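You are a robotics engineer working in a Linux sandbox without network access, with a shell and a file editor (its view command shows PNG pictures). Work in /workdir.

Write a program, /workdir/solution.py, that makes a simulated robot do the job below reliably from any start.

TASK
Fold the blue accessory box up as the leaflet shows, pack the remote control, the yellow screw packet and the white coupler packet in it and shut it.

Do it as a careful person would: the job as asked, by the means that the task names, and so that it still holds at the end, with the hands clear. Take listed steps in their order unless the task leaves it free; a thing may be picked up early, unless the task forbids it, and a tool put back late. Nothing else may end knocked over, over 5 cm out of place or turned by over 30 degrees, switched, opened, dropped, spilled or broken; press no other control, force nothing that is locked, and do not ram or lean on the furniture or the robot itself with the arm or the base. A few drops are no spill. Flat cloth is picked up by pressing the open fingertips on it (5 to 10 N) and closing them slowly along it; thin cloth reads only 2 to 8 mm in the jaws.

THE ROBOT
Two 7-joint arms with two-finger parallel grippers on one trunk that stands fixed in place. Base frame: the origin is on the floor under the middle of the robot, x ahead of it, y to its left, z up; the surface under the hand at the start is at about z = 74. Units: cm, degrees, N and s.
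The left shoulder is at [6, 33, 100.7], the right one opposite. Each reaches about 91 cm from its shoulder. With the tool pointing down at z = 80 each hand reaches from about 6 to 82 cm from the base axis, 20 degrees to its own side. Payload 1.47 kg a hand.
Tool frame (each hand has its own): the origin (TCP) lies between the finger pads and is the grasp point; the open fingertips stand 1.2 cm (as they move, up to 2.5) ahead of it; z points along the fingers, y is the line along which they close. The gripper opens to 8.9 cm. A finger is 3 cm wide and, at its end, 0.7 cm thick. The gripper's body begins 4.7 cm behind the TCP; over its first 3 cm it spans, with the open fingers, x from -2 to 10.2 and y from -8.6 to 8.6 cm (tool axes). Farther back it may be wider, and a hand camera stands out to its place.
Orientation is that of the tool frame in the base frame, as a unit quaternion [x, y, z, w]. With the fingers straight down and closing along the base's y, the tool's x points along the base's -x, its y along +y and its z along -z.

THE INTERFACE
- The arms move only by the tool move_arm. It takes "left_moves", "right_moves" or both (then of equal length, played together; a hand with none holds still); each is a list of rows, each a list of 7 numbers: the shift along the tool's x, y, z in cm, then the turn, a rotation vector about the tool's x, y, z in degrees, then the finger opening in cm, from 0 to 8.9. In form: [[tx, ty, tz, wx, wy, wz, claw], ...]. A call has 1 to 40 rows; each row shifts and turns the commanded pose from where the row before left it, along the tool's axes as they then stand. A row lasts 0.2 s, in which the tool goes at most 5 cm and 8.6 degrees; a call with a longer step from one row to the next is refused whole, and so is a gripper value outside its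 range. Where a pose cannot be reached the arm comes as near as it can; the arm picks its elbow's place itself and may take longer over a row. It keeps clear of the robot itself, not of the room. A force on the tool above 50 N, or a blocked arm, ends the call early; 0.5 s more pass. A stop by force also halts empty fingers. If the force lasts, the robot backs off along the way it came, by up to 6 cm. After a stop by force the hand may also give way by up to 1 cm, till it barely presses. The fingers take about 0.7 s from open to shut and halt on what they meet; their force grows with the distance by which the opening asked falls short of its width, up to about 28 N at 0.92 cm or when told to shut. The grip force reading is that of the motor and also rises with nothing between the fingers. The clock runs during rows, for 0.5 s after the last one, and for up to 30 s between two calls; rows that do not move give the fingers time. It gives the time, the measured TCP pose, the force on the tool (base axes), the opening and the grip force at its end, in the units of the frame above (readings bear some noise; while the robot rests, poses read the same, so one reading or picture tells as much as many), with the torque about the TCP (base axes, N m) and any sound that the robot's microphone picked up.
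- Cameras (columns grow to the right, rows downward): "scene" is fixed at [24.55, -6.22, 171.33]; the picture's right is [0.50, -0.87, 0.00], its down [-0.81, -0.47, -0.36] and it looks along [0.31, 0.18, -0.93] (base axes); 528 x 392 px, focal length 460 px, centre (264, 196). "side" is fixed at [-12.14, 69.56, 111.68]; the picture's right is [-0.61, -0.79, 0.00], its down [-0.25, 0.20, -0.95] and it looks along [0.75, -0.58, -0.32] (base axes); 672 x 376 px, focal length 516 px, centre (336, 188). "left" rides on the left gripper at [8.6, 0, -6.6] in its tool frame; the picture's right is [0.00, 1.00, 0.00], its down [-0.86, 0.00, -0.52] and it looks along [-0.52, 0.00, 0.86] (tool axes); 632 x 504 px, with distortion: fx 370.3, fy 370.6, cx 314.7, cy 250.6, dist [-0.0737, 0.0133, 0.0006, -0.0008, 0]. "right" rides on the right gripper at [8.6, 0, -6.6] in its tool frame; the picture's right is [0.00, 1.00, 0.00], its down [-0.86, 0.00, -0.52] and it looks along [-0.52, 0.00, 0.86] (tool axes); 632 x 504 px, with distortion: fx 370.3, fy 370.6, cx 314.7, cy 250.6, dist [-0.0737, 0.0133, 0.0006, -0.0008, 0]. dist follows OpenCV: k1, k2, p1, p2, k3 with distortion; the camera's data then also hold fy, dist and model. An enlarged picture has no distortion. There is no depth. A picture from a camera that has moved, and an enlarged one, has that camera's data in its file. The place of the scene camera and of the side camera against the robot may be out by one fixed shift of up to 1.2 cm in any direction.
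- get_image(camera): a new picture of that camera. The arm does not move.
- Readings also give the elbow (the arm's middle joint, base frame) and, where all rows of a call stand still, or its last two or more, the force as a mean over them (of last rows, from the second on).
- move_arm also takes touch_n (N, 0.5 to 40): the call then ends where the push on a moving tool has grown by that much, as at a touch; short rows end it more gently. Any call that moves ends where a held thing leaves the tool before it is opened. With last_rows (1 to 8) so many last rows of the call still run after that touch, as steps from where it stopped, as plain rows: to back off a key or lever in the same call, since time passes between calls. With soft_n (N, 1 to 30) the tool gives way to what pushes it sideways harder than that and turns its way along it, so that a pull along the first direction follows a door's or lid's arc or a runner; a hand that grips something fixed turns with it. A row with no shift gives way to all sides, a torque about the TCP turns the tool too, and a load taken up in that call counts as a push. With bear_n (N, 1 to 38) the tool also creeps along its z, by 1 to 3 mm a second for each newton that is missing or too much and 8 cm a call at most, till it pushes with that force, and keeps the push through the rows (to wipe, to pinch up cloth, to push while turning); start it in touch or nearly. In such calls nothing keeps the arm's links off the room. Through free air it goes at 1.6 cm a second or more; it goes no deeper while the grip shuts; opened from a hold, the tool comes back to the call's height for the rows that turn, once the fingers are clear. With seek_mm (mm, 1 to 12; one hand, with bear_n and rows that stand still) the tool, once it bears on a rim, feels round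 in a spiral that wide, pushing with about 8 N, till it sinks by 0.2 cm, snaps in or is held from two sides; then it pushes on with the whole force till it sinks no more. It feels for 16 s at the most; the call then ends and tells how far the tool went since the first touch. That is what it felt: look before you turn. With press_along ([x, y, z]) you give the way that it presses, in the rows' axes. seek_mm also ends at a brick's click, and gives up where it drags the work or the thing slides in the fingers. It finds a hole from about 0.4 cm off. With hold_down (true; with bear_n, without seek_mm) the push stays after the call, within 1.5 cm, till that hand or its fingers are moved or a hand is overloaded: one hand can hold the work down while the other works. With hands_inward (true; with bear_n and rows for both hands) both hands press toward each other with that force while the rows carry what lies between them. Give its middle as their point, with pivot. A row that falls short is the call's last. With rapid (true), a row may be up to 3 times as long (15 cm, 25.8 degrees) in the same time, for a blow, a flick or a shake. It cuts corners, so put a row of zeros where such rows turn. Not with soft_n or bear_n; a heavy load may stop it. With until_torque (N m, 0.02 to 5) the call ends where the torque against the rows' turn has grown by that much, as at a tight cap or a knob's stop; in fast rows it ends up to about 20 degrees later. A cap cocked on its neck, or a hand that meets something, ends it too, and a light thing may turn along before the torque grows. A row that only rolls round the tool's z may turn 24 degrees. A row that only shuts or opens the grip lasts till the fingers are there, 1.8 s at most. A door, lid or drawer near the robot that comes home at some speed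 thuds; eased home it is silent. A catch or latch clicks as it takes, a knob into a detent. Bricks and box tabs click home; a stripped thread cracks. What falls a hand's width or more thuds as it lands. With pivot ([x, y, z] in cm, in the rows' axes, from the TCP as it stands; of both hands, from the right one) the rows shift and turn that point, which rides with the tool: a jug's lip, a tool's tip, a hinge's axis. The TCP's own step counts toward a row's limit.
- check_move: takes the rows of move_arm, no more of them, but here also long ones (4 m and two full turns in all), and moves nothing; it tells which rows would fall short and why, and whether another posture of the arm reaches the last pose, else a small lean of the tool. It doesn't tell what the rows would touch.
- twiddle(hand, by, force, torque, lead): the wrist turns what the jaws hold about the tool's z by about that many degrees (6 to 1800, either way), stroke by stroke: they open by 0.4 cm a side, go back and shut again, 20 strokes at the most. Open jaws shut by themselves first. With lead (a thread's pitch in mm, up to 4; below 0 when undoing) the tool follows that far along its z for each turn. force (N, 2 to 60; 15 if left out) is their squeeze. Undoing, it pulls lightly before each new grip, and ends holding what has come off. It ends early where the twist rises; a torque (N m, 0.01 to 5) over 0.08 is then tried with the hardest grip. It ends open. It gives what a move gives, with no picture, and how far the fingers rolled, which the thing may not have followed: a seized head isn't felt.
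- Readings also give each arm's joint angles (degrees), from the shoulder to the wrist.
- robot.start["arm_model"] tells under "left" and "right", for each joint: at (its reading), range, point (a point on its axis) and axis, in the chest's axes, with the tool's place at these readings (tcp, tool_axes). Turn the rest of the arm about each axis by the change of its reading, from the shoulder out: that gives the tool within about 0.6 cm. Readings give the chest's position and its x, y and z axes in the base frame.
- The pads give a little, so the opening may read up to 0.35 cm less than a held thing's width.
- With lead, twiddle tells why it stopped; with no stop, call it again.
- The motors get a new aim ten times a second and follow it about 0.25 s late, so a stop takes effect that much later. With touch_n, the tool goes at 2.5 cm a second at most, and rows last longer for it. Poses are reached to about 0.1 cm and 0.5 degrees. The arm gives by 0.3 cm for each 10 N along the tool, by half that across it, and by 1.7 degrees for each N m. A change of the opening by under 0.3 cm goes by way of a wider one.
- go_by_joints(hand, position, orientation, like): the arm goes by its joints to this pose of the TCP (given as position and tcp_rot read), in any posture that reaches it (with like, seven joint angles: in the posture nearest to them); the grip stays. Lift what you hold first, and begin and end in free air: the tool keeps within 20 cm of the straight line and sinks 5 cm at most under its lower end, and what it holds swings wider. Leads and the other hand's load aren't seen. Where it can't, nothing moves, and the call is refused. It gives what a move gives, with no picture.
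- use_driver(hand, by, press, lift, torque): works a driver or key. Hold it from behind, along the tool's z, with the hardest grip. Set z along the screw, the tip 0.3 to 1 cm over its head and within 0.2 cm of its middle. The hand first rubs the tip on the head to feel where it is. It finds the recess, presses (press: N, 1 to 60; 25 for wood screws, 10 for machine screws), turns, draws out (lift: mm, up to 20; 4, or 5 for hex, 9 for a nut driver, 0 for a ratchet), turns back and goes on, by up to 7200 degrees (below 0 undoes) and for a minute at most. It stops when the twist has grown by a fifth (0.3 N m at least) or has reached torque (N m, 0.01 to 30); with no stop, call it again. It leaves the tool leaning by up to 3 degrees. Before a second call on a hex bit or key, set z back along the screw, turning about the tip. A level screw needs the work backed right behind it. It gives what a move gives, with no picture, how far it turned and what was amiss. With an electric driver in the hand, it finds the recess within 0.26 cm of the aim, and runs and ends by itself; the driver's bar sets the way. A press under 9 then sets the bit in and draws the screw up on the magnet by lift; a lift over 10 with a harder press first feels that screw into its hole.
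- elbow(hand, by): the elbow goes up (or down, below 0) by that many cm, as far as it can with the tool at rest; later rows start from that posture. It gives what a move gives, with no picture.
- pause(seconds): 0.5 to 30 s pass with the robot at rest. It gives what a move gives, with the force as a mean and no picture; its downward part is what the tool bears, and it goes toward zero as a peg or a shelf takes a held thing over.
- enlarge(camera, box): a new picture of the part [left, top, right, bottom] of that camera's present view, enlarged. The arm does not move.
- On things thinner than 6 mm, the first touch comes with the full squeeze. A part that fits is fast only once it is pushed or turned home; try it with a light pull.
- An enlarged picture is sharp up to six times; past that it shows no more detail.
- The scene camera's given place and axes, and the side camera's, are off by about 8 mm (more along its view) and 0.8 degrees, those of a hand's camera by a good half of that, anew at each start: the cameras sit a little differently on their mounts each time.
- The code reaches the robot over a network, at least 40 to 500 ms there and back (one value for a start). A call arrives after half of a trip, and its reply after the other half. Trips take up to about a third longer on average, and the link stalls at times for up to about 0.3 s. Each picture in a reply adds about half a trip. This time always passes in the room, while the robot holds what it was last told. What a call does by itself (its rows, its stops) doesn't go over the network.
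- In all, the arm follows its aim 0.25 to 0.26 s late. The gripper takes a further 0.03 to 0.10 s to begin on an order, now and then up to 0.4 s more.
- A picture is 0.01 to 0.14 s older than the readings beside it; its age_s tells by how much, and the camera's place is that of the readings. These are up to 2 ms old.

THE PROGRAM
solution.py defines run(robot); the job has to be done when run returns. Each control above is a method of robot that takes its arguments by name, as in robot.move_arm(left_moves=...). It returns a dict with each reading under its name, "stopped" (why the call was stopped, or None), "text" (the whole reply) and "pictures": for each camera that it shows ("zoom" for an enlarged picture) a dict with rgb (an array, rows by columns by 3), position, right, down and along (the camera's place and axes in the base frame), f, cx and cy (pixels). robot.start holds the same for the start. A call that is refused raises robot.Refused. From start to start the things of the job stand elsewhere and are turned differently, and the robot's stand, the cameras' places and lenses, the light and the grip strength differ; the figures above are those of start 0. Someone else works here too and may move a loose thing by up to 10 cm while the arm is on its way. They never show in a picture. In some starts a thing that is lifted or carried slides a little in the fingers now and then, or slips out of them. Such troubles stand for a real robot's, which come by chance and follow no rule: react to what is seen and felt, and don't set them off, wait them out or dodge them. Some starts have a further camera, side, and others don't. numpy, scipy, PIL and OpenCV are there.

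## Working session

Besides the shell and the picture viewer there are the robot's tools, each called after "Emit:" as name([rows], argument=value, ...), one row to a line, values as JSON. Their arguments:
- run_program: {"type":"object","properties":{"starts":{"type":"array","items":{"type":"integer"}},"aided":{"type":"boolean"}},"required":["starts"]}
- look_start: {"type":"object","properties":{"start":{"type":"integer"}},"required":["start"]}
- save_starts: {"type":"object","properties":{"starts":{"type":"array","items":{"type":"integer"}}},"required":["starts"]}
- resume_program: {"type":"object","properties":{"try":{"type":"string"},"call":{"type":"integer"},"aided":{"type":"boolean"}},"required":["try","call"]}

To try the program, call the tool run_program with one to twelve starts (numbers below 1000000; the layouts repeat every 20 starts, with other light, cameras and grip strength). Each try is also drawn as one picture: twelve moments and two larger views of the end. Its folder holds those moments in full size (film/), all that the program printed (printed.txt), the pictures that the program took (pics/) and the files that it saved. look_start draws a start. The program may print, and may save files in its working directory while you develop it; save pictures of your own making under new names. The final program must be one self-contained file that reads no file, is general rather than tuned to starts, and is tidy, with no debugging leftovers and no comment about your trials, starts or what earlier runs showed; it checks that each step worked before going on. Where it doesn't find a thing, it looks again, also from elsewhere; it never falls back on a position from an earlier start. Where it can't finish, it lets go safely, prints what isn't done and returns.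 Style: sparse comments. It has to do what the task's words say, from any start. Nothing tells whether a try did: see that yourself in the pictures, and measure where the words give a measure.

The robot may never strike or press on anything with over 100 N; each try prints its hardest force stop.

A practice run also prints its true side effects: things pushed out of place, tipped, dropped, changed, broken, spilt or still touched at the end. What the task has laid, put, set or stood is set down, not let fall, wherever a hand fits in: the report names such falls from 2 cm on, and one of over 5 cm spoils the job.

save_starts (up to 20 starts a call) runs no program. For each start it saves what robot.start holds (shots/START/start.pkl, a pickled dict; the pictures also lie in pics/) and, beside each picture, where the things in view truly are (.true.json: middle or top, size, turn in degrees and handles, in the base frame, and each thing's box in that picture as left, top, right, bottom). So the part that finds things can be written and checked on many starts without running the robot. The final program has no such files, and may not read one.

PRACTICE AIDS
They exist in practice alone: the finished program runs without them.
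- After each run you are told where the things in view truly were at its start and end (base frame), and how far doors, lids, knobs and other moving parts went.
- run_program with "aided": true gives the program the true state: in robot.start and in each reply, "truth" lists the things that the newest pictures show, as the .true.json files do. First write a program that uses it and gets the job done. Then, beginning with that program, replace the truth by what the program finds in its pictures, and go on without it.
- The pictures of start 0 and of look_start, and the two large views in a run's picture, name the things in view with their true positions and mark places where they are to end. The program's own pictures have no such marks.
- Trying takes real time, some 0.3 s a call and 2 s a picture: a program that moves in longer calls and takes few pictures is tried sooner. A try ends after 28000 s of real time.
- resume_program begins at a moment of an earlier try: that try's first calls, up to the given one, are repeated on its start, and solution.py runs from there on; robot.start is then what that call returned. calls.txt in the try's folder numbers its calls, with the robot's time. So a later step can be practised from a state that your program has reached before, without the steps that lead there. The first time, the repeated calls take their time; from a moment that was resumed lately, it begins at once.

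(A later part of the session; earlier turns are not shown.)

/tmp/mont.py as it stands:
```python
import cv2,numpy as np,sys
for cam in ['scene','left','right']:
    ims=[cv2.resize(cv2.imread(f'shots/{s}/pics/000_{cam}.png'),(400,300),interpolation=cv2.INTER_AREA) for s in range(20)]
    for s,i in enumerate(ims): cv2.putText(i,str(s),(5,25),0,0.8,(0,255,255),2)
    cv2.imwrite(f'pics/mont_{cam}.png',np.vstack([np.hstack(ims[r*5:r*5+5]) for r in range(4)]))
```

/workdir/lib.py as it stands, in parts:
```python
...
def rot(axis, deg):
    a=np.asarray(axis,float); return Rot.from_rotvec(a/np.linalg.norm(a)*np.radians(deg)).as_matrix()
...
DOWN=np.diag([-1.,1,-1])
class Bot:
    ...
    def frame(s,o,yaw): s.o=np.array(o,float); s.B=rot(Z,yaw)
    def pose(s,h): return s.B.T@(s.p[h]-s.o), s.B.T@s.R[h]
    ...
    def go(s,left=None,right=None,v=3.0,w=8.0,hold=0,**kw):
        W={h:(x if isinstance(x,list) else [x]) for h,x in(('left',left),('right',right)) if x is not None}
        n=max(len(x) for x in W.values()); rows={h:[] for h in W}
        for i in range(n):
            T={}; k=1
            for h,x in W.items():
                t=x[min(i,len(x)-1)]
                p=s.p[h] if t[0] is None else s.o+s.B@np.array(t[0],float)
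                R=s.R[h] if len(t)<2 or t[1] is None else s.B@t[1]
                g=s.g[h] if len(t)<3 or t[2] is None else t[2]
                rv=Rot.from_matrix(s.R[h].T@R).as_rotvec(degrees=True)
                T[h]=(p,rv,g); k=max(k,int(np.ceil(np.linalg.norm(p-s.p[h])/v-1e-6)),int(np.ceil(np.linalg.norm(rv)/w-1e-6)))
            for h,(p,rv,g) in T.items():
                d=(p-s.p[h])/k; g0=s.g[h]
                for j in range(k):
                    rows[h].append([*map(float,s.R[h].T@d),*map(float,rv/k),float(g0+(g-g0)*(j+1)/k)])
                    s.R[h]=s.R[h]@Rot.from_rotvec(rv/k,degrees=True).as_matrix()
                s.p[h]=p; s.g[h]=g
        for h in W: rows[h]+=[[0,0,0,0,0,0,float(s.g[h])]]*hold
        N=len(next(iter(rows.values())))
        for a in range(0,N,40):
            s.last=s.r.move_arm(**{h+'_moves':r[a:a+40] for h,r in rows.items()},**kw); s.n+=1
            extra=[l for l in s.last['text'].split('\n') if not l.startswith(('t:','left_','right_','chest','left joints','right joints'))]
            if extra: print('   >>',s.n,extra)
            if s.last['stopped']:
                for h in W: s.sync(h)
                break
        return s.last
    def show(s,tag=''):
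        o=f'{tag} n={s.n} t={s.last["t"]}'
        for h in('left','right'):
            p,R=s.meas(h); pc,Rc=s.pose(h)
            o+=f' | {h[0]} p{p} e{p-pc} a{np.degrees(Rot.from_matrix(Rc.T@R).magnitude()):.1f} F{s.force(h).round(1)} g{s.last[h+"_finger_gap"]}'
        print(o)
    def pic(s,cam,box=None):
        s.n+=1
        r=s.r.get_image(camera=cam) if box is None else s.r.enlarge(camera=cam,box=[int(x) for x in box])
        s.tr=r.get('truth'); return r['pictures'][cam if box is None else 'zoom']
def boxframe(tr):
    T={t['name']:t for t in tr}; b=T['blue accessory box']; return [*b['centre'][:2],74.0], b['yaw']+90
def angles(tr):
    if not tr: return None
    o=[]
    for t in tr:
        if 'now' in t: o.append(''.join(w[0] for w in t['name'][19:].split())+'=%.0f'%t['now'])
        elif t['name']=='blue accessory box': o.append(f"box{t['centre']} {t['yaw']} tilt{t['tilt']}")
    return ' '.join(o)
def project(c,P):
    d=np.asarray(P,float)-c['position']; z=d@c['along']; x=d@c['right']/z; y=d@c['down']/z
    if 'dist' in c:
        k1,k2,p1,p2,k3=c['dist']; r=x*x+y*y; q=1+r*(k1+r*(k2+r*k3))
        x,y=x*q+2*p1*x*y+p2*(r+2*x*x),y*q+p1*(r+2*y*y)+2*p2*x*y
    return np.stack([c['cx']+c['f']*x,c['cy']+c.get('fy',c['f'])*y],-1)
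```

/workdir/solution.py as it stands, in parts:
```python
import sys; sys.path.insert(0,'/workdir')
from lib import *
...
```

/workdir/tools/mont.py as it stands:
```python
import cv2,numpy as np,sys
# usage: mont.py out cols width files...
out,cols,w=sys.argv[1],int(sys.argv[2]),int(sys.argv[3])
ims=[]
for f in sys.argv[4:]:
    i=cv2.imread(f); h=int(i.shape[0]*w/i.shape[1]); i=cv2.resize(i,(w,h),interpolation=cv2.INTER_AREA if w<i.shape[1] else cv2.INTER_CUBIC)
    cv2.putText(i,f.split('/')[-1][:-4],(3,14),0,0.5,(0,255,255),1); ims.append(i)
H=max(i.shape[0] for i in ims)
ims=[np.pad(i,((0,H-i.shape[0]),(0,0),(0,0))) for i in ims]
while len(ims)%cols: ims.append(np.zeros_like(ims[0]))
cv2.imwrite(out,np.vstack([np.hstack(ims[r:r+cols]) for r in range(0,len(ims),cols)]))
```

```bash
cd /workdir; ls runs/003_start4/pics | grep png | tr '\n' ' '; cat > tools/rect.py <<'E'
import sys,json; sys.path.insert(0,'/workdir')
from lib import *
def load(f):
    c={k:(np.array(v) if isinstance(v,list) else v) for k,v in json.load(open(f[:-4]+'.json')).items()}; c['rgb']=cv2.imread(f)[...,::-1].copy(); return c
def rect(c,o,yaw,u0,u1,v0,v1,s,z=74.3):
    U,V=np.meshgrid(np.arange(u1,u0,-1/s),np.arange(v1,v0,-1/s),indexing='ij')
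    P=np.stack([U,V,0*U],-1)@rot(Z,yaw).T+[o[0],o[1],z]
    m=project(c,P).astype(np.float32)
    im=cv2.remap(c['rgb'][...,::-1],m[...,0],m[...,1],cv2.INTER_CUBIC)
    for u in range(int(np.ceil(u0)),int(u1)+1):
        for v in range(int(np.ceil(v0)),int(v1)+1):
            cv2.circle(im,(int(round((v1-v)*s)),int(round((u1-u)*s))),2 if u%5==0 and v%5==0 else 1,(0,255,255),-1)
            if u%5==0 and v%5==0: cv2.putText(im,f'{u},{v}',(int((v1-v)*s)+3,int((u1-u)*s)-3),0,0.4,(255,255,255))
    return im
if __name__=='__main__':
    d='runs/003_start4/pics/'
    a=rect(load(d+'008_left.png'),[35.6,15],0,-15,9,-2,27,36)
    b=rect(load(d+'016_left.png'),[35.6,15],0,5,34,-2,17,36)
    a=np.pad(a,((0,b.shape[0]-a.shape[0]),(0,0),(0,0)))
    cv2.imwrite('pics/m.png',np.hstack([a,b]))
E
python3 tools/rect.py
```

```text
000_left.png 000_right.png 000_scene.png 000_side.png 002_left.png 004_left.png 005_zoom.png 006_zoom.png 009_left.png 010_zoom.png 011_zoom.png 013_left.png 014_zoom.png 015_zoom.png 017_left.png 018_zoom.png 019_zoom.png Traceback (most recent call last):
  File "/workdir/tools/rect.py", line 17, in <module>
    a=rect(load(d+'008_left.png'),[35.6,15],0,-15,9,-2,27,36)
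           ~~~~^^^^^^^^^^^^^^^^^^
  File "/workdir/tools/rect.py", line 4, in load
    c={k:(np.array(v) if isinstance(v,list) else v) for k,v in json.load(open(f[:-4]+'.json')).items()}; c['rgb']=cv2.imread(f)[...,::-1].copy(); return c
                                                                         ~~~~^^^^^^^^^^^^^^^^
FileNotFoundError: [Errno 2] No such file or directory: 'runs/003_start4/pics/008_left.json'
```

View /workdir/pics/m.png

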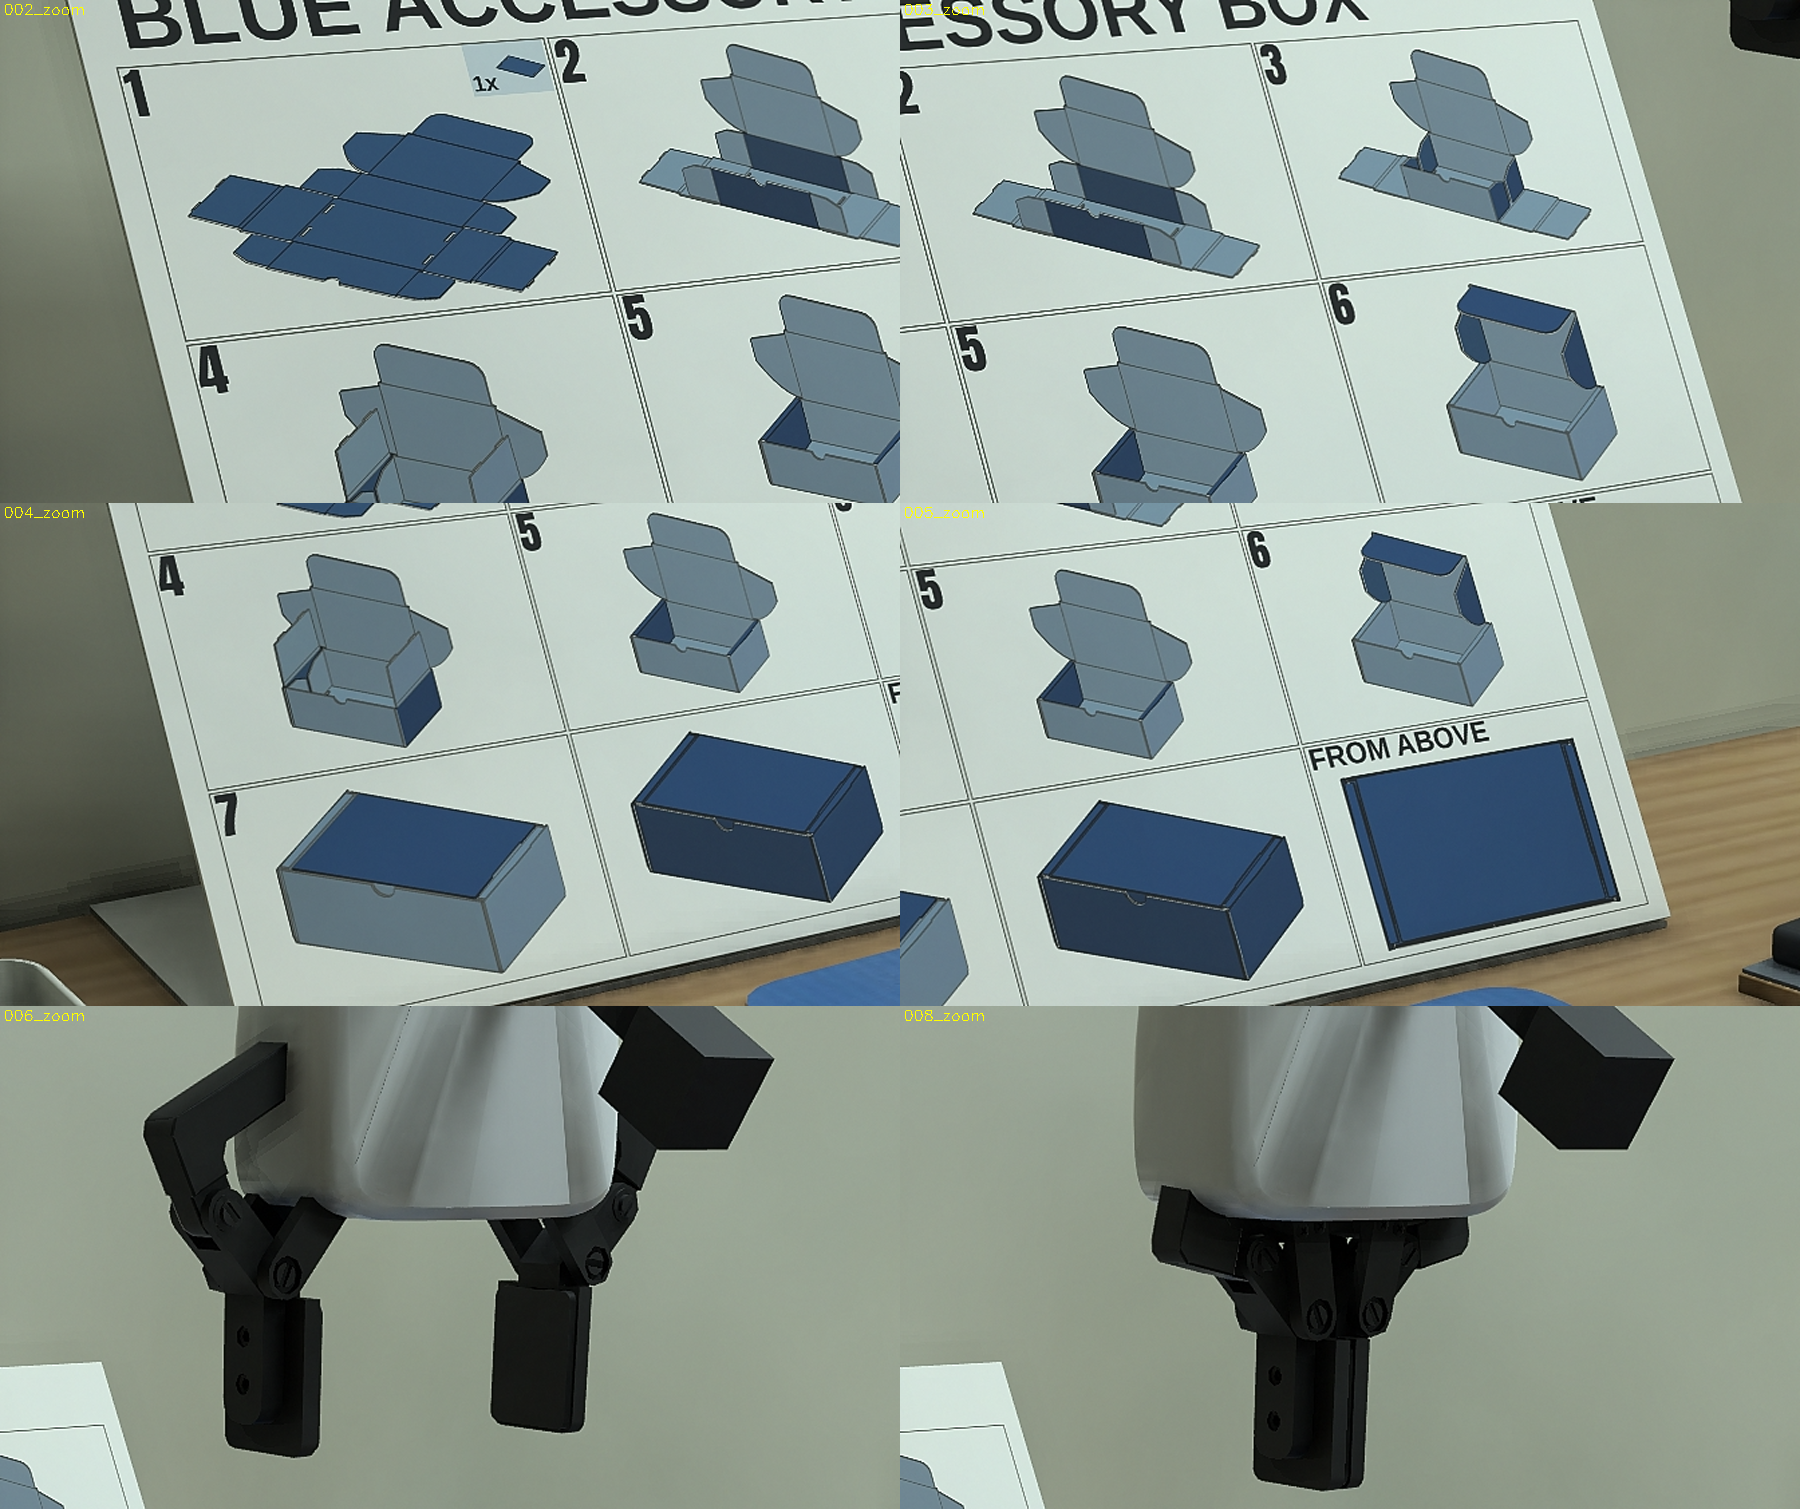

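```bash
cd /workdir; sed -i 's/008_left/009_left/; s/016_left/017_left/' tools/rect.py; python3 tools/rect.py
```

```text
(no output)
```

View /workdir/pics/m.png

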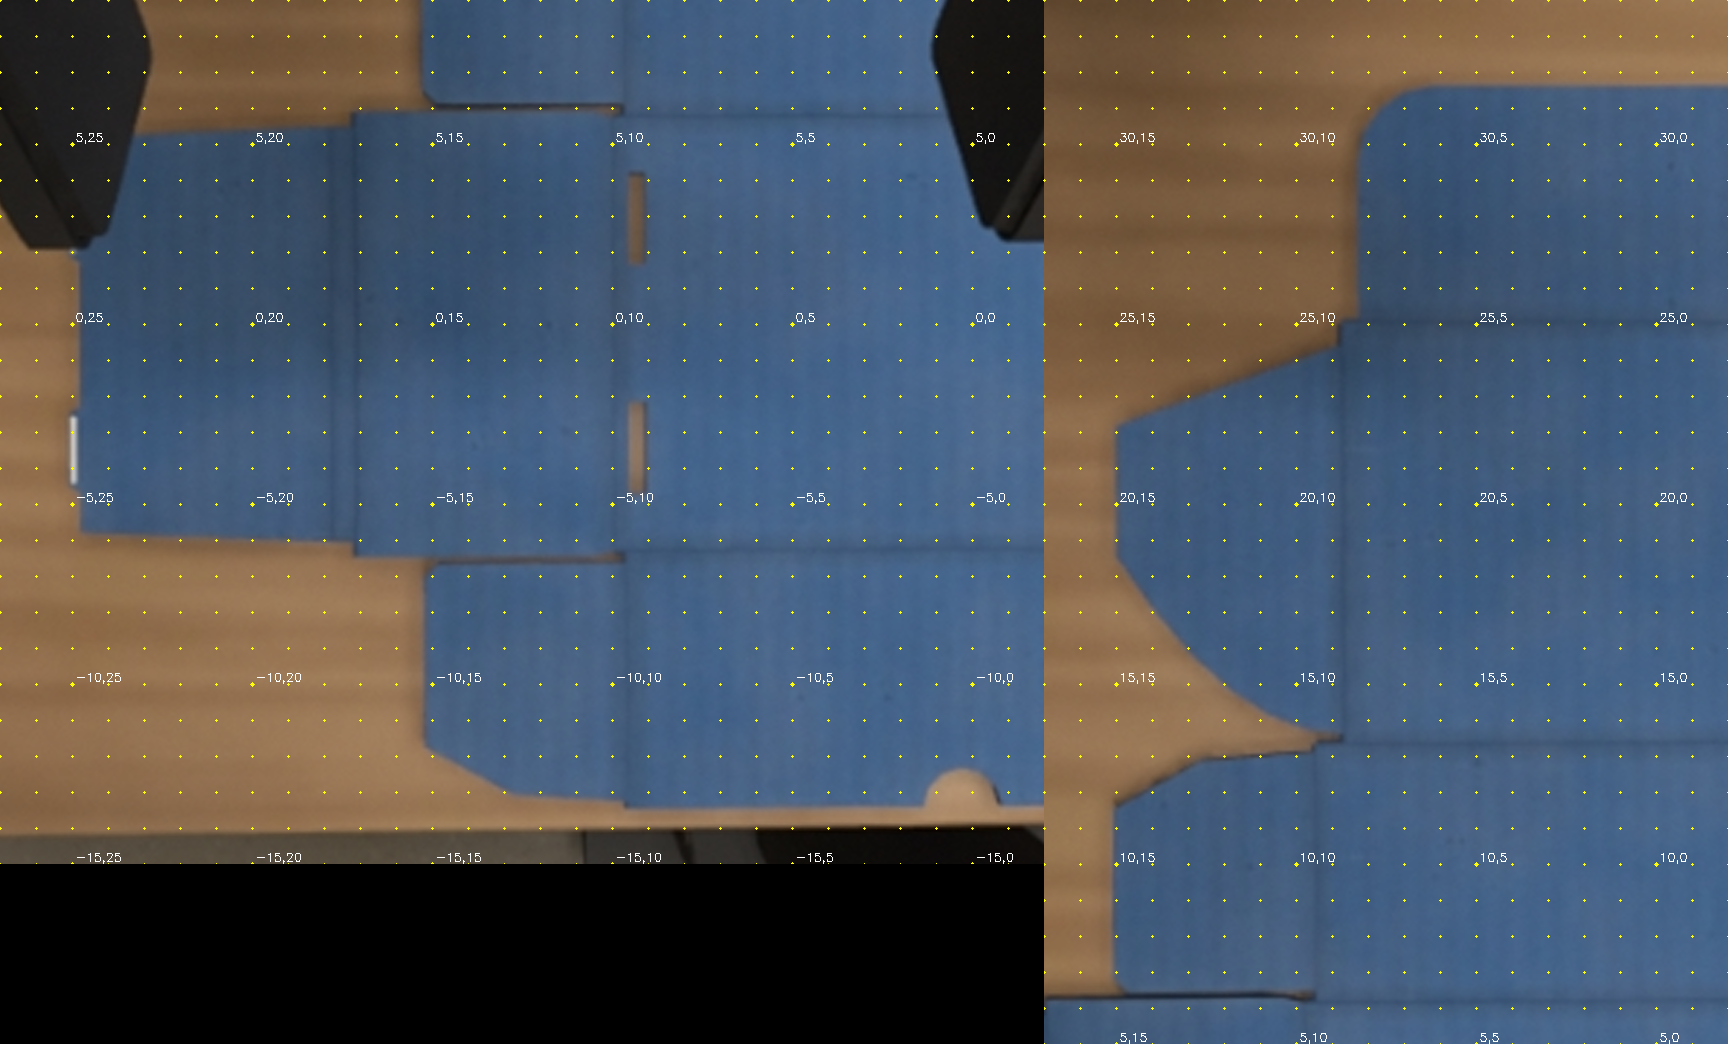

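```bash
cd /workdir; cat >> lib.py <<'E'
def ori(z,x):
    z=np.array(z,float); z/=np.linalg.norm(z); x=np.array(x,float); x=x-z*(x@z); x/=np.linalg.norm(x); return np.column_stack([x,np.cross(z,x),z])
def tipz(g):
    th=np.linspace(0,0.85,50); gap=2*(3.5+3.5465*np.cos(th)-4.2039*np.sin(th)-2.6003)
    return float(np.interp(-g,-gap,1.2+3.5465*np.sin(th)+4.2039*(np.cos(th)-1)))
def sd(a): return np.sin(np.radians(a))
def cd(a): return np.cos(np.radians(a))
def at(P,R,g=0,x=0,y=0,z=0):
    "tool pose that puts the fingertip point (x,y,tip+z) at P"
    return (np.array(P,float)-R@np.array([x,y,tipz(g)+z]),R,g)
E
cat > solution.py <<'E'
import sys; sys.path.insert(0,'/workdir')
from lib import *
def run(robot):
    b=Bot(robot); b.frame(*boxframe(robot.start['truth']))
    RH=ori([-0.15,sd(25),-cd(25)],-X)
    b.go(left=at([-15,5,15],DOWN),right=at([3,-5,12],RH))
    b.go(left=at([-15.6,5,1.5],DOWN),right=at([3,-5,2],RH),hold=3); b.show('near')
    b.go(right=at([3,-5,0],RH),touch_n=4); b.show('rtouch')
    b.go(right=(None,),hold=4); b.show('still')
    b.go(right=(None,),hold=4,bear_n=15,hold_down=True); b.show('bear')
    b.go(left=at([-15.6,5,-0.5],DOWN),touch_n=3); b.show('ltouch')
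    b.go(left=(None,),hold=4); b.show('still')
    for z in (0.2,0.1,0,-0.1,0.06):
        b.go(left=at([-15.6,5,z],DOWN),hold=4); b.show(f'z{z}')
    for u in(-13.5,-13.4,-13.3,-13.2,-13.1):
        b.go(left=at([u,5,0.06],DOWN,x=-1.5),hold=4); b.show(f'u{u}')
    b.pic('side',[300,200,520,376])
    for a in (5,10,20,30,45):
        b.go(left=at([-6.15-6.95*cd(a),5,0.06+6.5*sd(a)],DOWN,x=-1.5),v=0.4,hold=4); b.show(f'a{a}')
        b.pic('left'); print(angles(b.tr))
    b.pic('side',[250,150,520,376])
    b.go(left=at([-16,5,4],DOWN,x=-1.5),hold=4); b.pic('left'); print(angles(b.tr))
    robot.pause(seconds=10); b.pic('left'); print(angles(b.tr))
E
```

```text
(no output)
```

Emit:
run_program(starts=[0], aided=true)

```text
start 0: the program ran to its end; ended at 54 s after 33 calls; force stops 0; side effects: accessory box is still touched; picture: runs/004_start0/film.png
truly, at the start (base frame, cm): blue accessory box middle [38.7, 15.6, 74.1], turned -89.0 degrees; remote control middle [59.8, -2.4, 75.8], turned -82.0 degrees; blue accessory box inside top [39.1, 15.6, 74.3], turned -89.0 degrees; yellow screw packet middle [60.9, -9.7, 75.8], turned -82.0 degrees; white coupler packet middle [62.0, -17.1, 75.8], turned -82.0 degrees; blue accessory box left outer wall middle [38.4, 29.1, 74.1], turned to 0.0 degrees (shut 90.0, open 0.0); blue accessory box back wall middle [48.5, 15.8, 74.1], turned to -0.0 degrees (shut 90.0, open 0.0); blue accessory box left back ear middle [48.1, 28.1, 74.1], turned to 0.0 degrees (shut 90.0, open 0.0); blue accessory box left wall top middle [38.3, 33.1, 74.1], turned to 0.0 degrees (shut 90.0, open 0.0); blue accessory box front wall middle [28.9, 15.4, 74.1], turned to 0.0 degrees (shut 90.0, open 0.0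); blue accessory box left front ear middle [28.7, 27.7, 74.1], turned to -0.0 degrees (shut 90.0, open 0.0); blue accessory box left inner wall middle [38.2, 37.0, 74.1], turned to 0.0 degrees (shut 90.0, open 0.0); blue accessory box lid middle [58.1, 16.0, 74.1], turned to -0.0 degrees (shut 90.0, open 0.0); blue accessory box right inner wall middle [39.1, -5.8, 74.1], turned to 0.0 degrees (shut 90.0, open 0.0); blue accessory box left lid wing middle [57.9, 27.5, 74.1], turned to 0.0 degrees (shut 90.0, open 0.0); red t-shirt middle [37.0, -37.0, 77.3]
truly, at the end (base frame, cm): blue accessory box middle [38.9, 16.0, 74.1], turned -89.0 degrees; remote control middle [59.8, -2.4, 75.8], turned -82.0 degrees; blue accessory box inside top [39.3, 16.0, 74.3], turned -89.0 degrees; yellow screw packet middle [60.9, -9.7, 75.8], turned -82.0 degrees; white coupler packet middle [62.0, -17.1, 75.8], turned -82.0 degrees; blue accessory box right outer wall middle [39.0, 2.5, 74.2], turned to 0.0 degrees (shut 90.0, open 0.0); blue accessory box right back ear middle [48.7, 3.8, 74.2], turned to 0.0 degrees (shut 90.0, open 0.0); blue accessory box back wall middle [48.7, 16.1, 74.1], turned to 0.0 degrees (shut 90.0, open 0.0); blue accessory box front wall middle [29.1, 15.9, 74.2], turned to 0.7 degrees (shut 90.0, open 0.0); blue accessory box right wall top middle [39.1, -1.5, 74.2], turned to -0.0 degrees (shut 90.0, open 0.0); blue accessory box left front ear middle [29.1, 28.2, 74.2], turned to -0.0 degrees (shut 90.0, open 0.0); blue accessory box right front ear middle [29.4, 3.7, 74.2], turned to 0.0 degrees (shut 90.0, open 0.0); blue accessory box right inner wall middle [39.1, -5.4, 74.2], turned to -0.0 degrees (shut 90.0, open 0.0); blue accessory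 box right lid wing middle [58.5, 4.8, 74.1], turned to 0.0 degrees (shut 90.0, open 0.0); blue accessory box lid middle [58.4, 16.2, 74.2], turned to -0.0 degrees (shut 90.0, open 0.0); blue accessory box left back ear middle [48.4, 28.4, 74.2], turned to 0.0 degrees (shut 90.0, open 0.0)
truly, parts that move: blue accessory box left outer wall turns from 90 (shut) to 0 (open) degrees: 0 at the start, 0 to 0 on the way, 0 at the end; blue accessory box back wall turns from 90 (shut) to 0 (open) degrees: -0 at the start, -0 to -0 on the way, 0 at the end; blue accessory box left back ear turns from 90 (shut) to 0 (open) degrees: 0 at the start, 0 to 0 on the way, 0 at the end; blue accessory box left wall top turns from 90 (shut) to 0 (open) degrees: 0 at the start, 0 to 0 on the way, 0 at the end; blue accessory box front wall turns from 90 (shut) to 0 (open) degrees: 0 at the start, 0 to 3 on the way, 0.7 at the end; blue accessory box left front ear turns from 90 (shut) to 0 (open) degrees: -0 at the start, -0 to -0 on the way, -0 at the end; blue accessory box left inner wall turns from 90 (shut) to 0 (open) degrees: 0 at the start, 0 to 0 on the way, 0 at the end; blue accessory box lid turns from 90 (shut) to 0 (open) degrees: -0 at the start, -0 to -0 on the way, -0 at the end
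0.03 -0.04] a0.2 F[0.1 0.2 0.1] g0.02 | r p[ 3.43 -5.88  2.7 ] e[ 0.03  0.2  -0.13] a0.5 F[-1.9 -4.6 13.8] g0.0
u-13.5 n=13 t=23.3 | l p[-14.96   4.98   2.44] e[ 0.04 -0.02 -0.06] a0.2 F[-0.9 -0.1  2.9] g0.02 | r p[ 3.45 -5.88  2.7 ] e[ 0.05  0.2  -0.13] a0.5 F[-1.8 -4.8 14.4] g0.0
u-13.4 n=14 t=25.0 | l p[-14.87   5.02   2.43] e[ 0.03  0.02 -0.07] a0.2 F[0.2 0.  0.4] g0.02 | r p[ 3.45 -5.87  2.7 ] e[ 0.05  0.21 -0.13] a0.6 F[-1.  -4.4 13.4] g0.0
u-13.3 n=15 t=26.6 | l p[-14.85   5.01   2.43] e[-0.05  0.01 -0.07] a0.2 F[-2.   0.8  0.8] g0.02 | r p[ 3.45 -5.87  2.69] e[ 0.05  0.21 -0.14] a0.6 F[-1.4 -4.6 14.9] g0.0
u-13.2 n=16 t=28.2 | l p[-14.85   5.01   2.43] e[-0.15  0.01 -0.07] a0.2 F[-2.6  0.7  1. ] g0.02 | r p[ 3.45 -5.87  2.69] e[ 0.05  0.21 -0.14] a0.6 F[-1.5 -5.  15. ] g0.0
u-13.1 n=17 t=29.9 | l p[-14.76   5.1    2.44] e[-0.16  0.1  -0.06] a0.2 F[-4.4  0.5  2. ] g0.02 | r p[ 3.48 -5.85  2.69] e[ 0.08  0.23 -0.14] a0.6 F[-0.9 -4.5 14.8] g0.0
a5 n=19 t=31.9 | l p[-14.69   5.09   2.98] e[-0.12  0.09 -0.08] a0.2 F[-3.   0.9 -0.9] g0.02 | r p[ 3.5  -5.81  2.68] e[ 0.1   0.27 -0.15] a0.6 F[-0.8 -4.4 14.6] g0.0
box[38.9, 16.0, 74.1] -89.0 tilt0 fw=3 row=0 rbe=0 bw=0 lfe=-0 rwt=-0 rfe=0 riw=-0 rlw=0 l=-0 low=0
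a10 n=21 t=33.9 | l p[-14.54   4.98   3.6 ] e[-0.04 -0.02 -0.02] a0.2 F[ 0.3  0.2 -0.3] g0.02 | r p[ 3.51 -5.8   2.68] e[ 0.11  0.28 -0.15] a0.6 F[-0.8 -4.2 15.1] g0.0
box[38.9, 16.0, 74.1] -89.0 tilt0 fw=1 row=0 rbe=0 bw=0 lfe=-0 rwt=-0 rfe=0 riw=-0 rlw=0 l=-0 low=0
a20 n=23 t=36.1 | l p[-14.18   4.98   4.64] e[ 0.01 -0.02 -0.08] a0.2 F[-0.  -0.  -0.3] g0.02 | r p[ 3.51 -5.8   2.68] e[ 0.11  0.28 -0.15] a0.6 F[-0.9 -4.3 14.7] g0.0
box[38.9, 16.0, 74.1] -89.0 tilt0 fw=1 row=0 rbe=0 bw=0 lfe=-0 rwt=-0 rfe=0 riw=-0 rlw=0 l=-0 low=0
a30 n=25 t=38.4 | l p[-13.64   5.02   5.73] e[ 0.02  0.02 -0.02] a0.2 F[0.3 0.1 0.1] g0.02 | r p[ 3.51 -5.79  2.68] e[ 0.12  0.29 -0.15] a0.7 F[-0.7 -3.7 14.8] g0.0
box[38.9, 16.0, 74.1] -89.0 tilt0 fw=1 row=0 rbe=0 bw=0 lfe=-0 rwt=-0 rfe=0 riw=-0 rlw=0 l=-0 low=0
a45 n=27 t=41.0 | l p[-12.63   5.04   7.06] e[-0.07  0.04 -0.03] a0.2 F[-0.1 -0.1  0.1] g0.02 | r p[ 3.51 -5.79  2.68] e[ 0.12  0.29 -0.15] a0.7 F[-0.7 -3.8 14.8] g0.0
box[38.9, 16.0, 74.1] -89.0 tilt0 row=0 fw=1 rbe=0 bw=0 lfe=-0 rwt=-0 rfe=0 riw=-0 rlw=0 low=0 l=-0
box[38.9, 16.0, 74.1] -89.0 tilt0 row=0 rbe=0 bw=0 fw=1 rwt=-0 lfe=-0 rfe=0 riw=-0 rlw=0 l=-0 lbe=0
box[38.9, 16.0, 74.1] -89.0 tilt0 row=0 rbe=0 bw=0 fw=1 rwt=-0 lfe=-0 rfe=0 riw=-0 rlw=0 l=-0 lbe=0
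```

```bash
cd /workdir; head -13 runs/004_start0/printed.txt | cut -c1-200; ls runs/004_start0/pics/*.png | xargs -n1 basename | tr '\n' ' '; python3 tools/mont.py pics/m.png 2 600 runs/004_start0/pics/*zoom.png runs/004_start0/pics/020_left.png runs/004_start0/film/05*
```

```text
near n=2 t=5.4 | l p[-15.63   5.     3.71] e[-0.03  0.   -0.23] a0.2 F[ 0.2 -0.4 -0.5] g0.02 | r p[ 3.35 -6.07  4.36] e[-0.01 -0.05  0.18] a0.3 F[0.2 0.2 0. ] g0.0
   >> 3 ["stopped in row 1 (right hand): the force on the tool changed by as much as was asked; the commanded pose now lies on the row's line, as far along as the tool got"]
rtouch n=3 t=7.1 | l p[-15.63   5.     3.72] e[-0.03  0.   -0.22] a0.2 F[0.  0.3 0.2] g0.02 | r p[ 3.39 -6.08  2.83] e[0. 0. 0.] a0.0 F[-0.2 -0.2  1. ] g0.0
still n=4 t=8.7 | l p[-15.63   5.     3.72] e[-0.03  0.   -0.22] a0.2 F[-0.1 -0.1  0.1] g0.02 | r p[ 3.36 -6.14  2.8 ] e[-0.03 -0.06 -0.03] a0.0 F[0.8 0.8 1.8] g0.0
bear n=5 t=10.3 | l p[-15.65   4.99   3.73] e[-0.05 -0.01 -0.21] a0.2 F[ 0.1 -0.2  0.1] g0.02 | r p[ 3.4  -5.93  2.7 ] e[ 0.    0.15 -0.13] a0.4 F[-1.9 -4.6 12. ] g0.0
   >> 6 ["stopped in row 1 (left hand): the force on the tool changed by as much as was asked; the commanded pose now lies on the row's line, as far along as the tool got"]
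ltouch n=6 t=11.9 | l p[-15.66   4.95   2.45] e[0. 0. 0.] a0.0 F[0.  0.4 0. ] g0.02 | r p[ 3.41 -5.91  2.7 ] e[ 0.01  0.17 -0.13] a0.5 F[-1.8 -4.7 14. ] g0.0
still n=7 t=13.5 | l p[-15.66   4.95   2.45] e[0. 0. 0.] a0.0 F[ 0.  0. -0.] g0.02 | r p[ 3.42 -5.91  2.7 ] e[ 0.02  0.17 -0.13] a0.5 F[-2.1 -5.2 14. ] g0.0
z0.2 n=8 t=15.2 | l p[-15.58   4.99   2.56] e[ 0.02 -0.01 -0.08] a0.2 F[-0.2 -0.   0.3] g0.02 | r p[ 3.42 -5.9   2.7 ] e[ 0.02  0.18 -0.13] a0.5 F[-1.9 -5.1 14.1] g0.0
z0.1 n=9 t=16.8 | l p[-15.58   4.99   2.56] e[ 0.02 -0.01  0.02] a0.2 F[-0.  -0.   0.1] g0.02 | r p[ 3.42 -5.89  2.7 ] e[ 0.02  0.19 -0.13] a0.5 F[-1.9 -4.9 14.1] g0.0
z0 n=10 t=18.4 | l p[-15.61   4.97   2.46] e[-0.01 -0.03  0.02] a0.2 F[ 0.3 -0.2 -0.1] g0.02 | r p[ 3.42 -5.89  2.7 ] e[ 0.02  0.19 -0.13] a0.5 F[-1.9 -4.8 14. ] g0.0
z-0.1 n=11 t=20.1 | l p[-15.56   5.04   2.45] e[0.04 0.04 0.11] a0.2 F[-0.   0.5  3. ] g0.02 | r p[ 3.42 -5.88  2.7 ] e[ 0.02  0.2  -0.13] a0.5 F[-1.7 -4.3 13.6] g0.0
z0.06 n=12 t=21.7 | l p[-15.58   5.03   2.46] e[ 0.02  0.03 -0.04] a0.2 F[0.1 0.2 0.1] g0.02 | r p[ 3.43 -5.88  2.7 ] e[ 0.03  0.2  -0.13] a0.5 F[-1.9 -4.6 13.8] g0.0
000_left.png 000_right.png 000_scene.png 000_side.png 022_zoom.png 025_left.png 027_left.png 029_left.png 032_left.png 034_left.png 035_zoom.png 037_left.png 041_left.png [ WARN:0@0.066] global loadsave.cpp:275 findDecoder imread_('runs/004_start0/pics/020_left.png'): can't open/read file: check file path/integrity
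Traceback (most recent call last):
  File "/workdir/tools/mont.py", line 6, in <module>
    i=cv2.imread(f); h=int(i.shape[0]*w/i.shape[1]); i=cv2.resize(i,(w,h),interpolation=cv2.INTER_AREA if w<i.shape[1] else cv2.INTER_CUBIC)
                           ^^^^^^^
AttributeError: 'NoneType' object has no attribute 'shape'
```

View /workdir/pics/m.png

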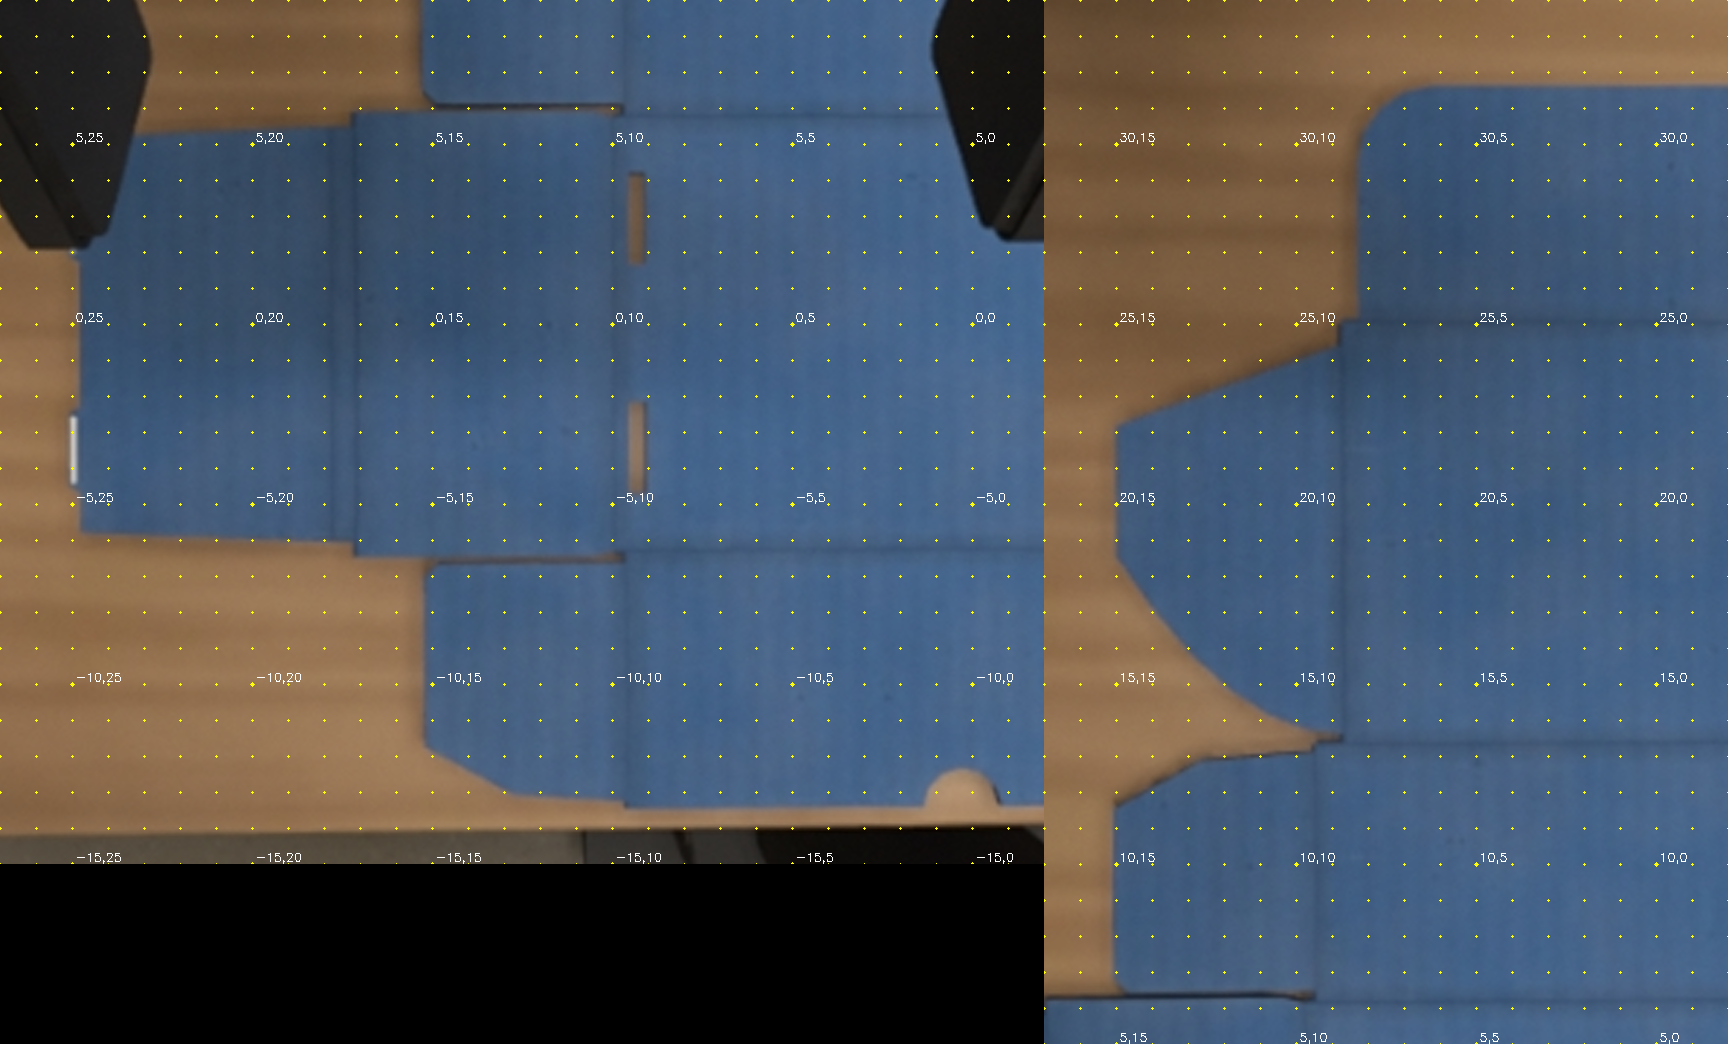

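```bash
cd /workdir; sed -i 's/^ims=\[\]$/import os\nif os.path.exists(out): os.remove(out)\nims=[]/' tools/mont.py
python3 - <<'E'
s=open('lib.py').read()
s=s.replace("""    def pic(s,cam,box=None):
        s.n+=1
""","""    def ang(s,cam='scene',tag=''):
        s.pic(cam); print('   ',tag,angles(s.tr))
    def snap(s,name,cam,box=None):
        c=s.pic(cam,box); cv2.imwrite(name+'.png',c['rgb'][...,::-1]); return c
    def zoom(s,name,cam,P,r):
        c=s.r.start['pictures'][cam]; q=project(c,s.o+s.B@np.array(P,float)); k=c['f']*r/np.linalg.norm(s.o+s.B@np.array(P,float)-c['position']); H,W=c['rgb'].shape[:2]
        return s.snap(name,cam,[max(0,q[0]-k*W/H),max(0,q[1]-k),min(W,q[0]+k*W/H),min(H,q[1]+k)])
    def pic(s,cam,box=None):
        s.n+=1
""").replace("if extra: print('   >>',s.n,extra)","if extra: print('   >>',s.n,' '.join(extra).replace('the force on the tool changed by as much as was asked; the commanded pose now lies on the row\\'s line, as far along as the tool got','touch'))")
s=s.replace("""    def show(s,tag=''):
        o=f'{tag} n={s.n} t={s.last["t"]}'
        for h in('left','right'):""","""    def show(s,tag='',hs='lr'):
        o=f'{tag} n={s.n}'
        for h in[x for x in('left','right') if x[0] in hs]:""")
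open('lib.py','w').write(s)
E
cat > solution.py <<'E'
import sys; sys.path.insert(0,'/workdir')
from lib import *
def run(robot):
    b=Bot(robot); b.frame(*boxframe(robot.start['truth']))
    RH=ori([0,sd(25),-cd(25)],-X)
    RL=ori([0,-0.0,-1],Y+0.2*-X); 
    b.go(left=at([0,27,15],DOWN),right=at([0,-3,12],RH))
    b.go(left=at([0,27,1.5],DOWN),right=at([0,-3,2],RH),hold=3)
    b.go(right=at([0,-3,0],RH),touch_n=3)
    p,R=b.pose('right'); b.go(right=(p-[0,0,0.55],),hold=3); b.show('press')
    for name,tilt,g,y in (('B',0,0,-0.7),('B-10',-8,0,-0.7),('C',5,5,2.5),('C15',15,5,2.5)):
        R=ori([0,-sd(tilt),-cd(tilt)],-X)
        b.go(left=at([0,26,1.5],R,g,y=y),hold=3)
        b.go(left=at([0,26,-0.5],R,g,y=y),touch_n=2); p,_=b.pose('left'); z0=(p+R@[0,y,tipz(g)])[2]; print(name,'z0',z0)
        b.go(left=at([0,26,z0+0.05],R,g,y=y))
        b.go(left=at([0,24,z0+0.05],R,g,y=y),touch_n=5,v=0.1); p,_=b.pose('left'); v0=(p+R@[0,y,tipz(g)])[1]; print('v0',v0)
        b.go(left=at([0,v0-0.15,z0+0.05],R,g,y=y),hold=3); b.show('push','l')
        b.zoom(name+'_0','side',[0,25,1],3.5)
        b.go(left=[at([0,v0-0.2-h*h/20,z0+h],R,g,y=y) for h in (0.5,1,1.5,2)],hold=3); b.show('lift','l')
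        b.zoom(name+'_1','side',[0,25,1],3.5); b.ang('side')
        b.go(left=at([0,27,3],R,g,y=y)); b.ang('side')
E
```

```text
(no output)
```

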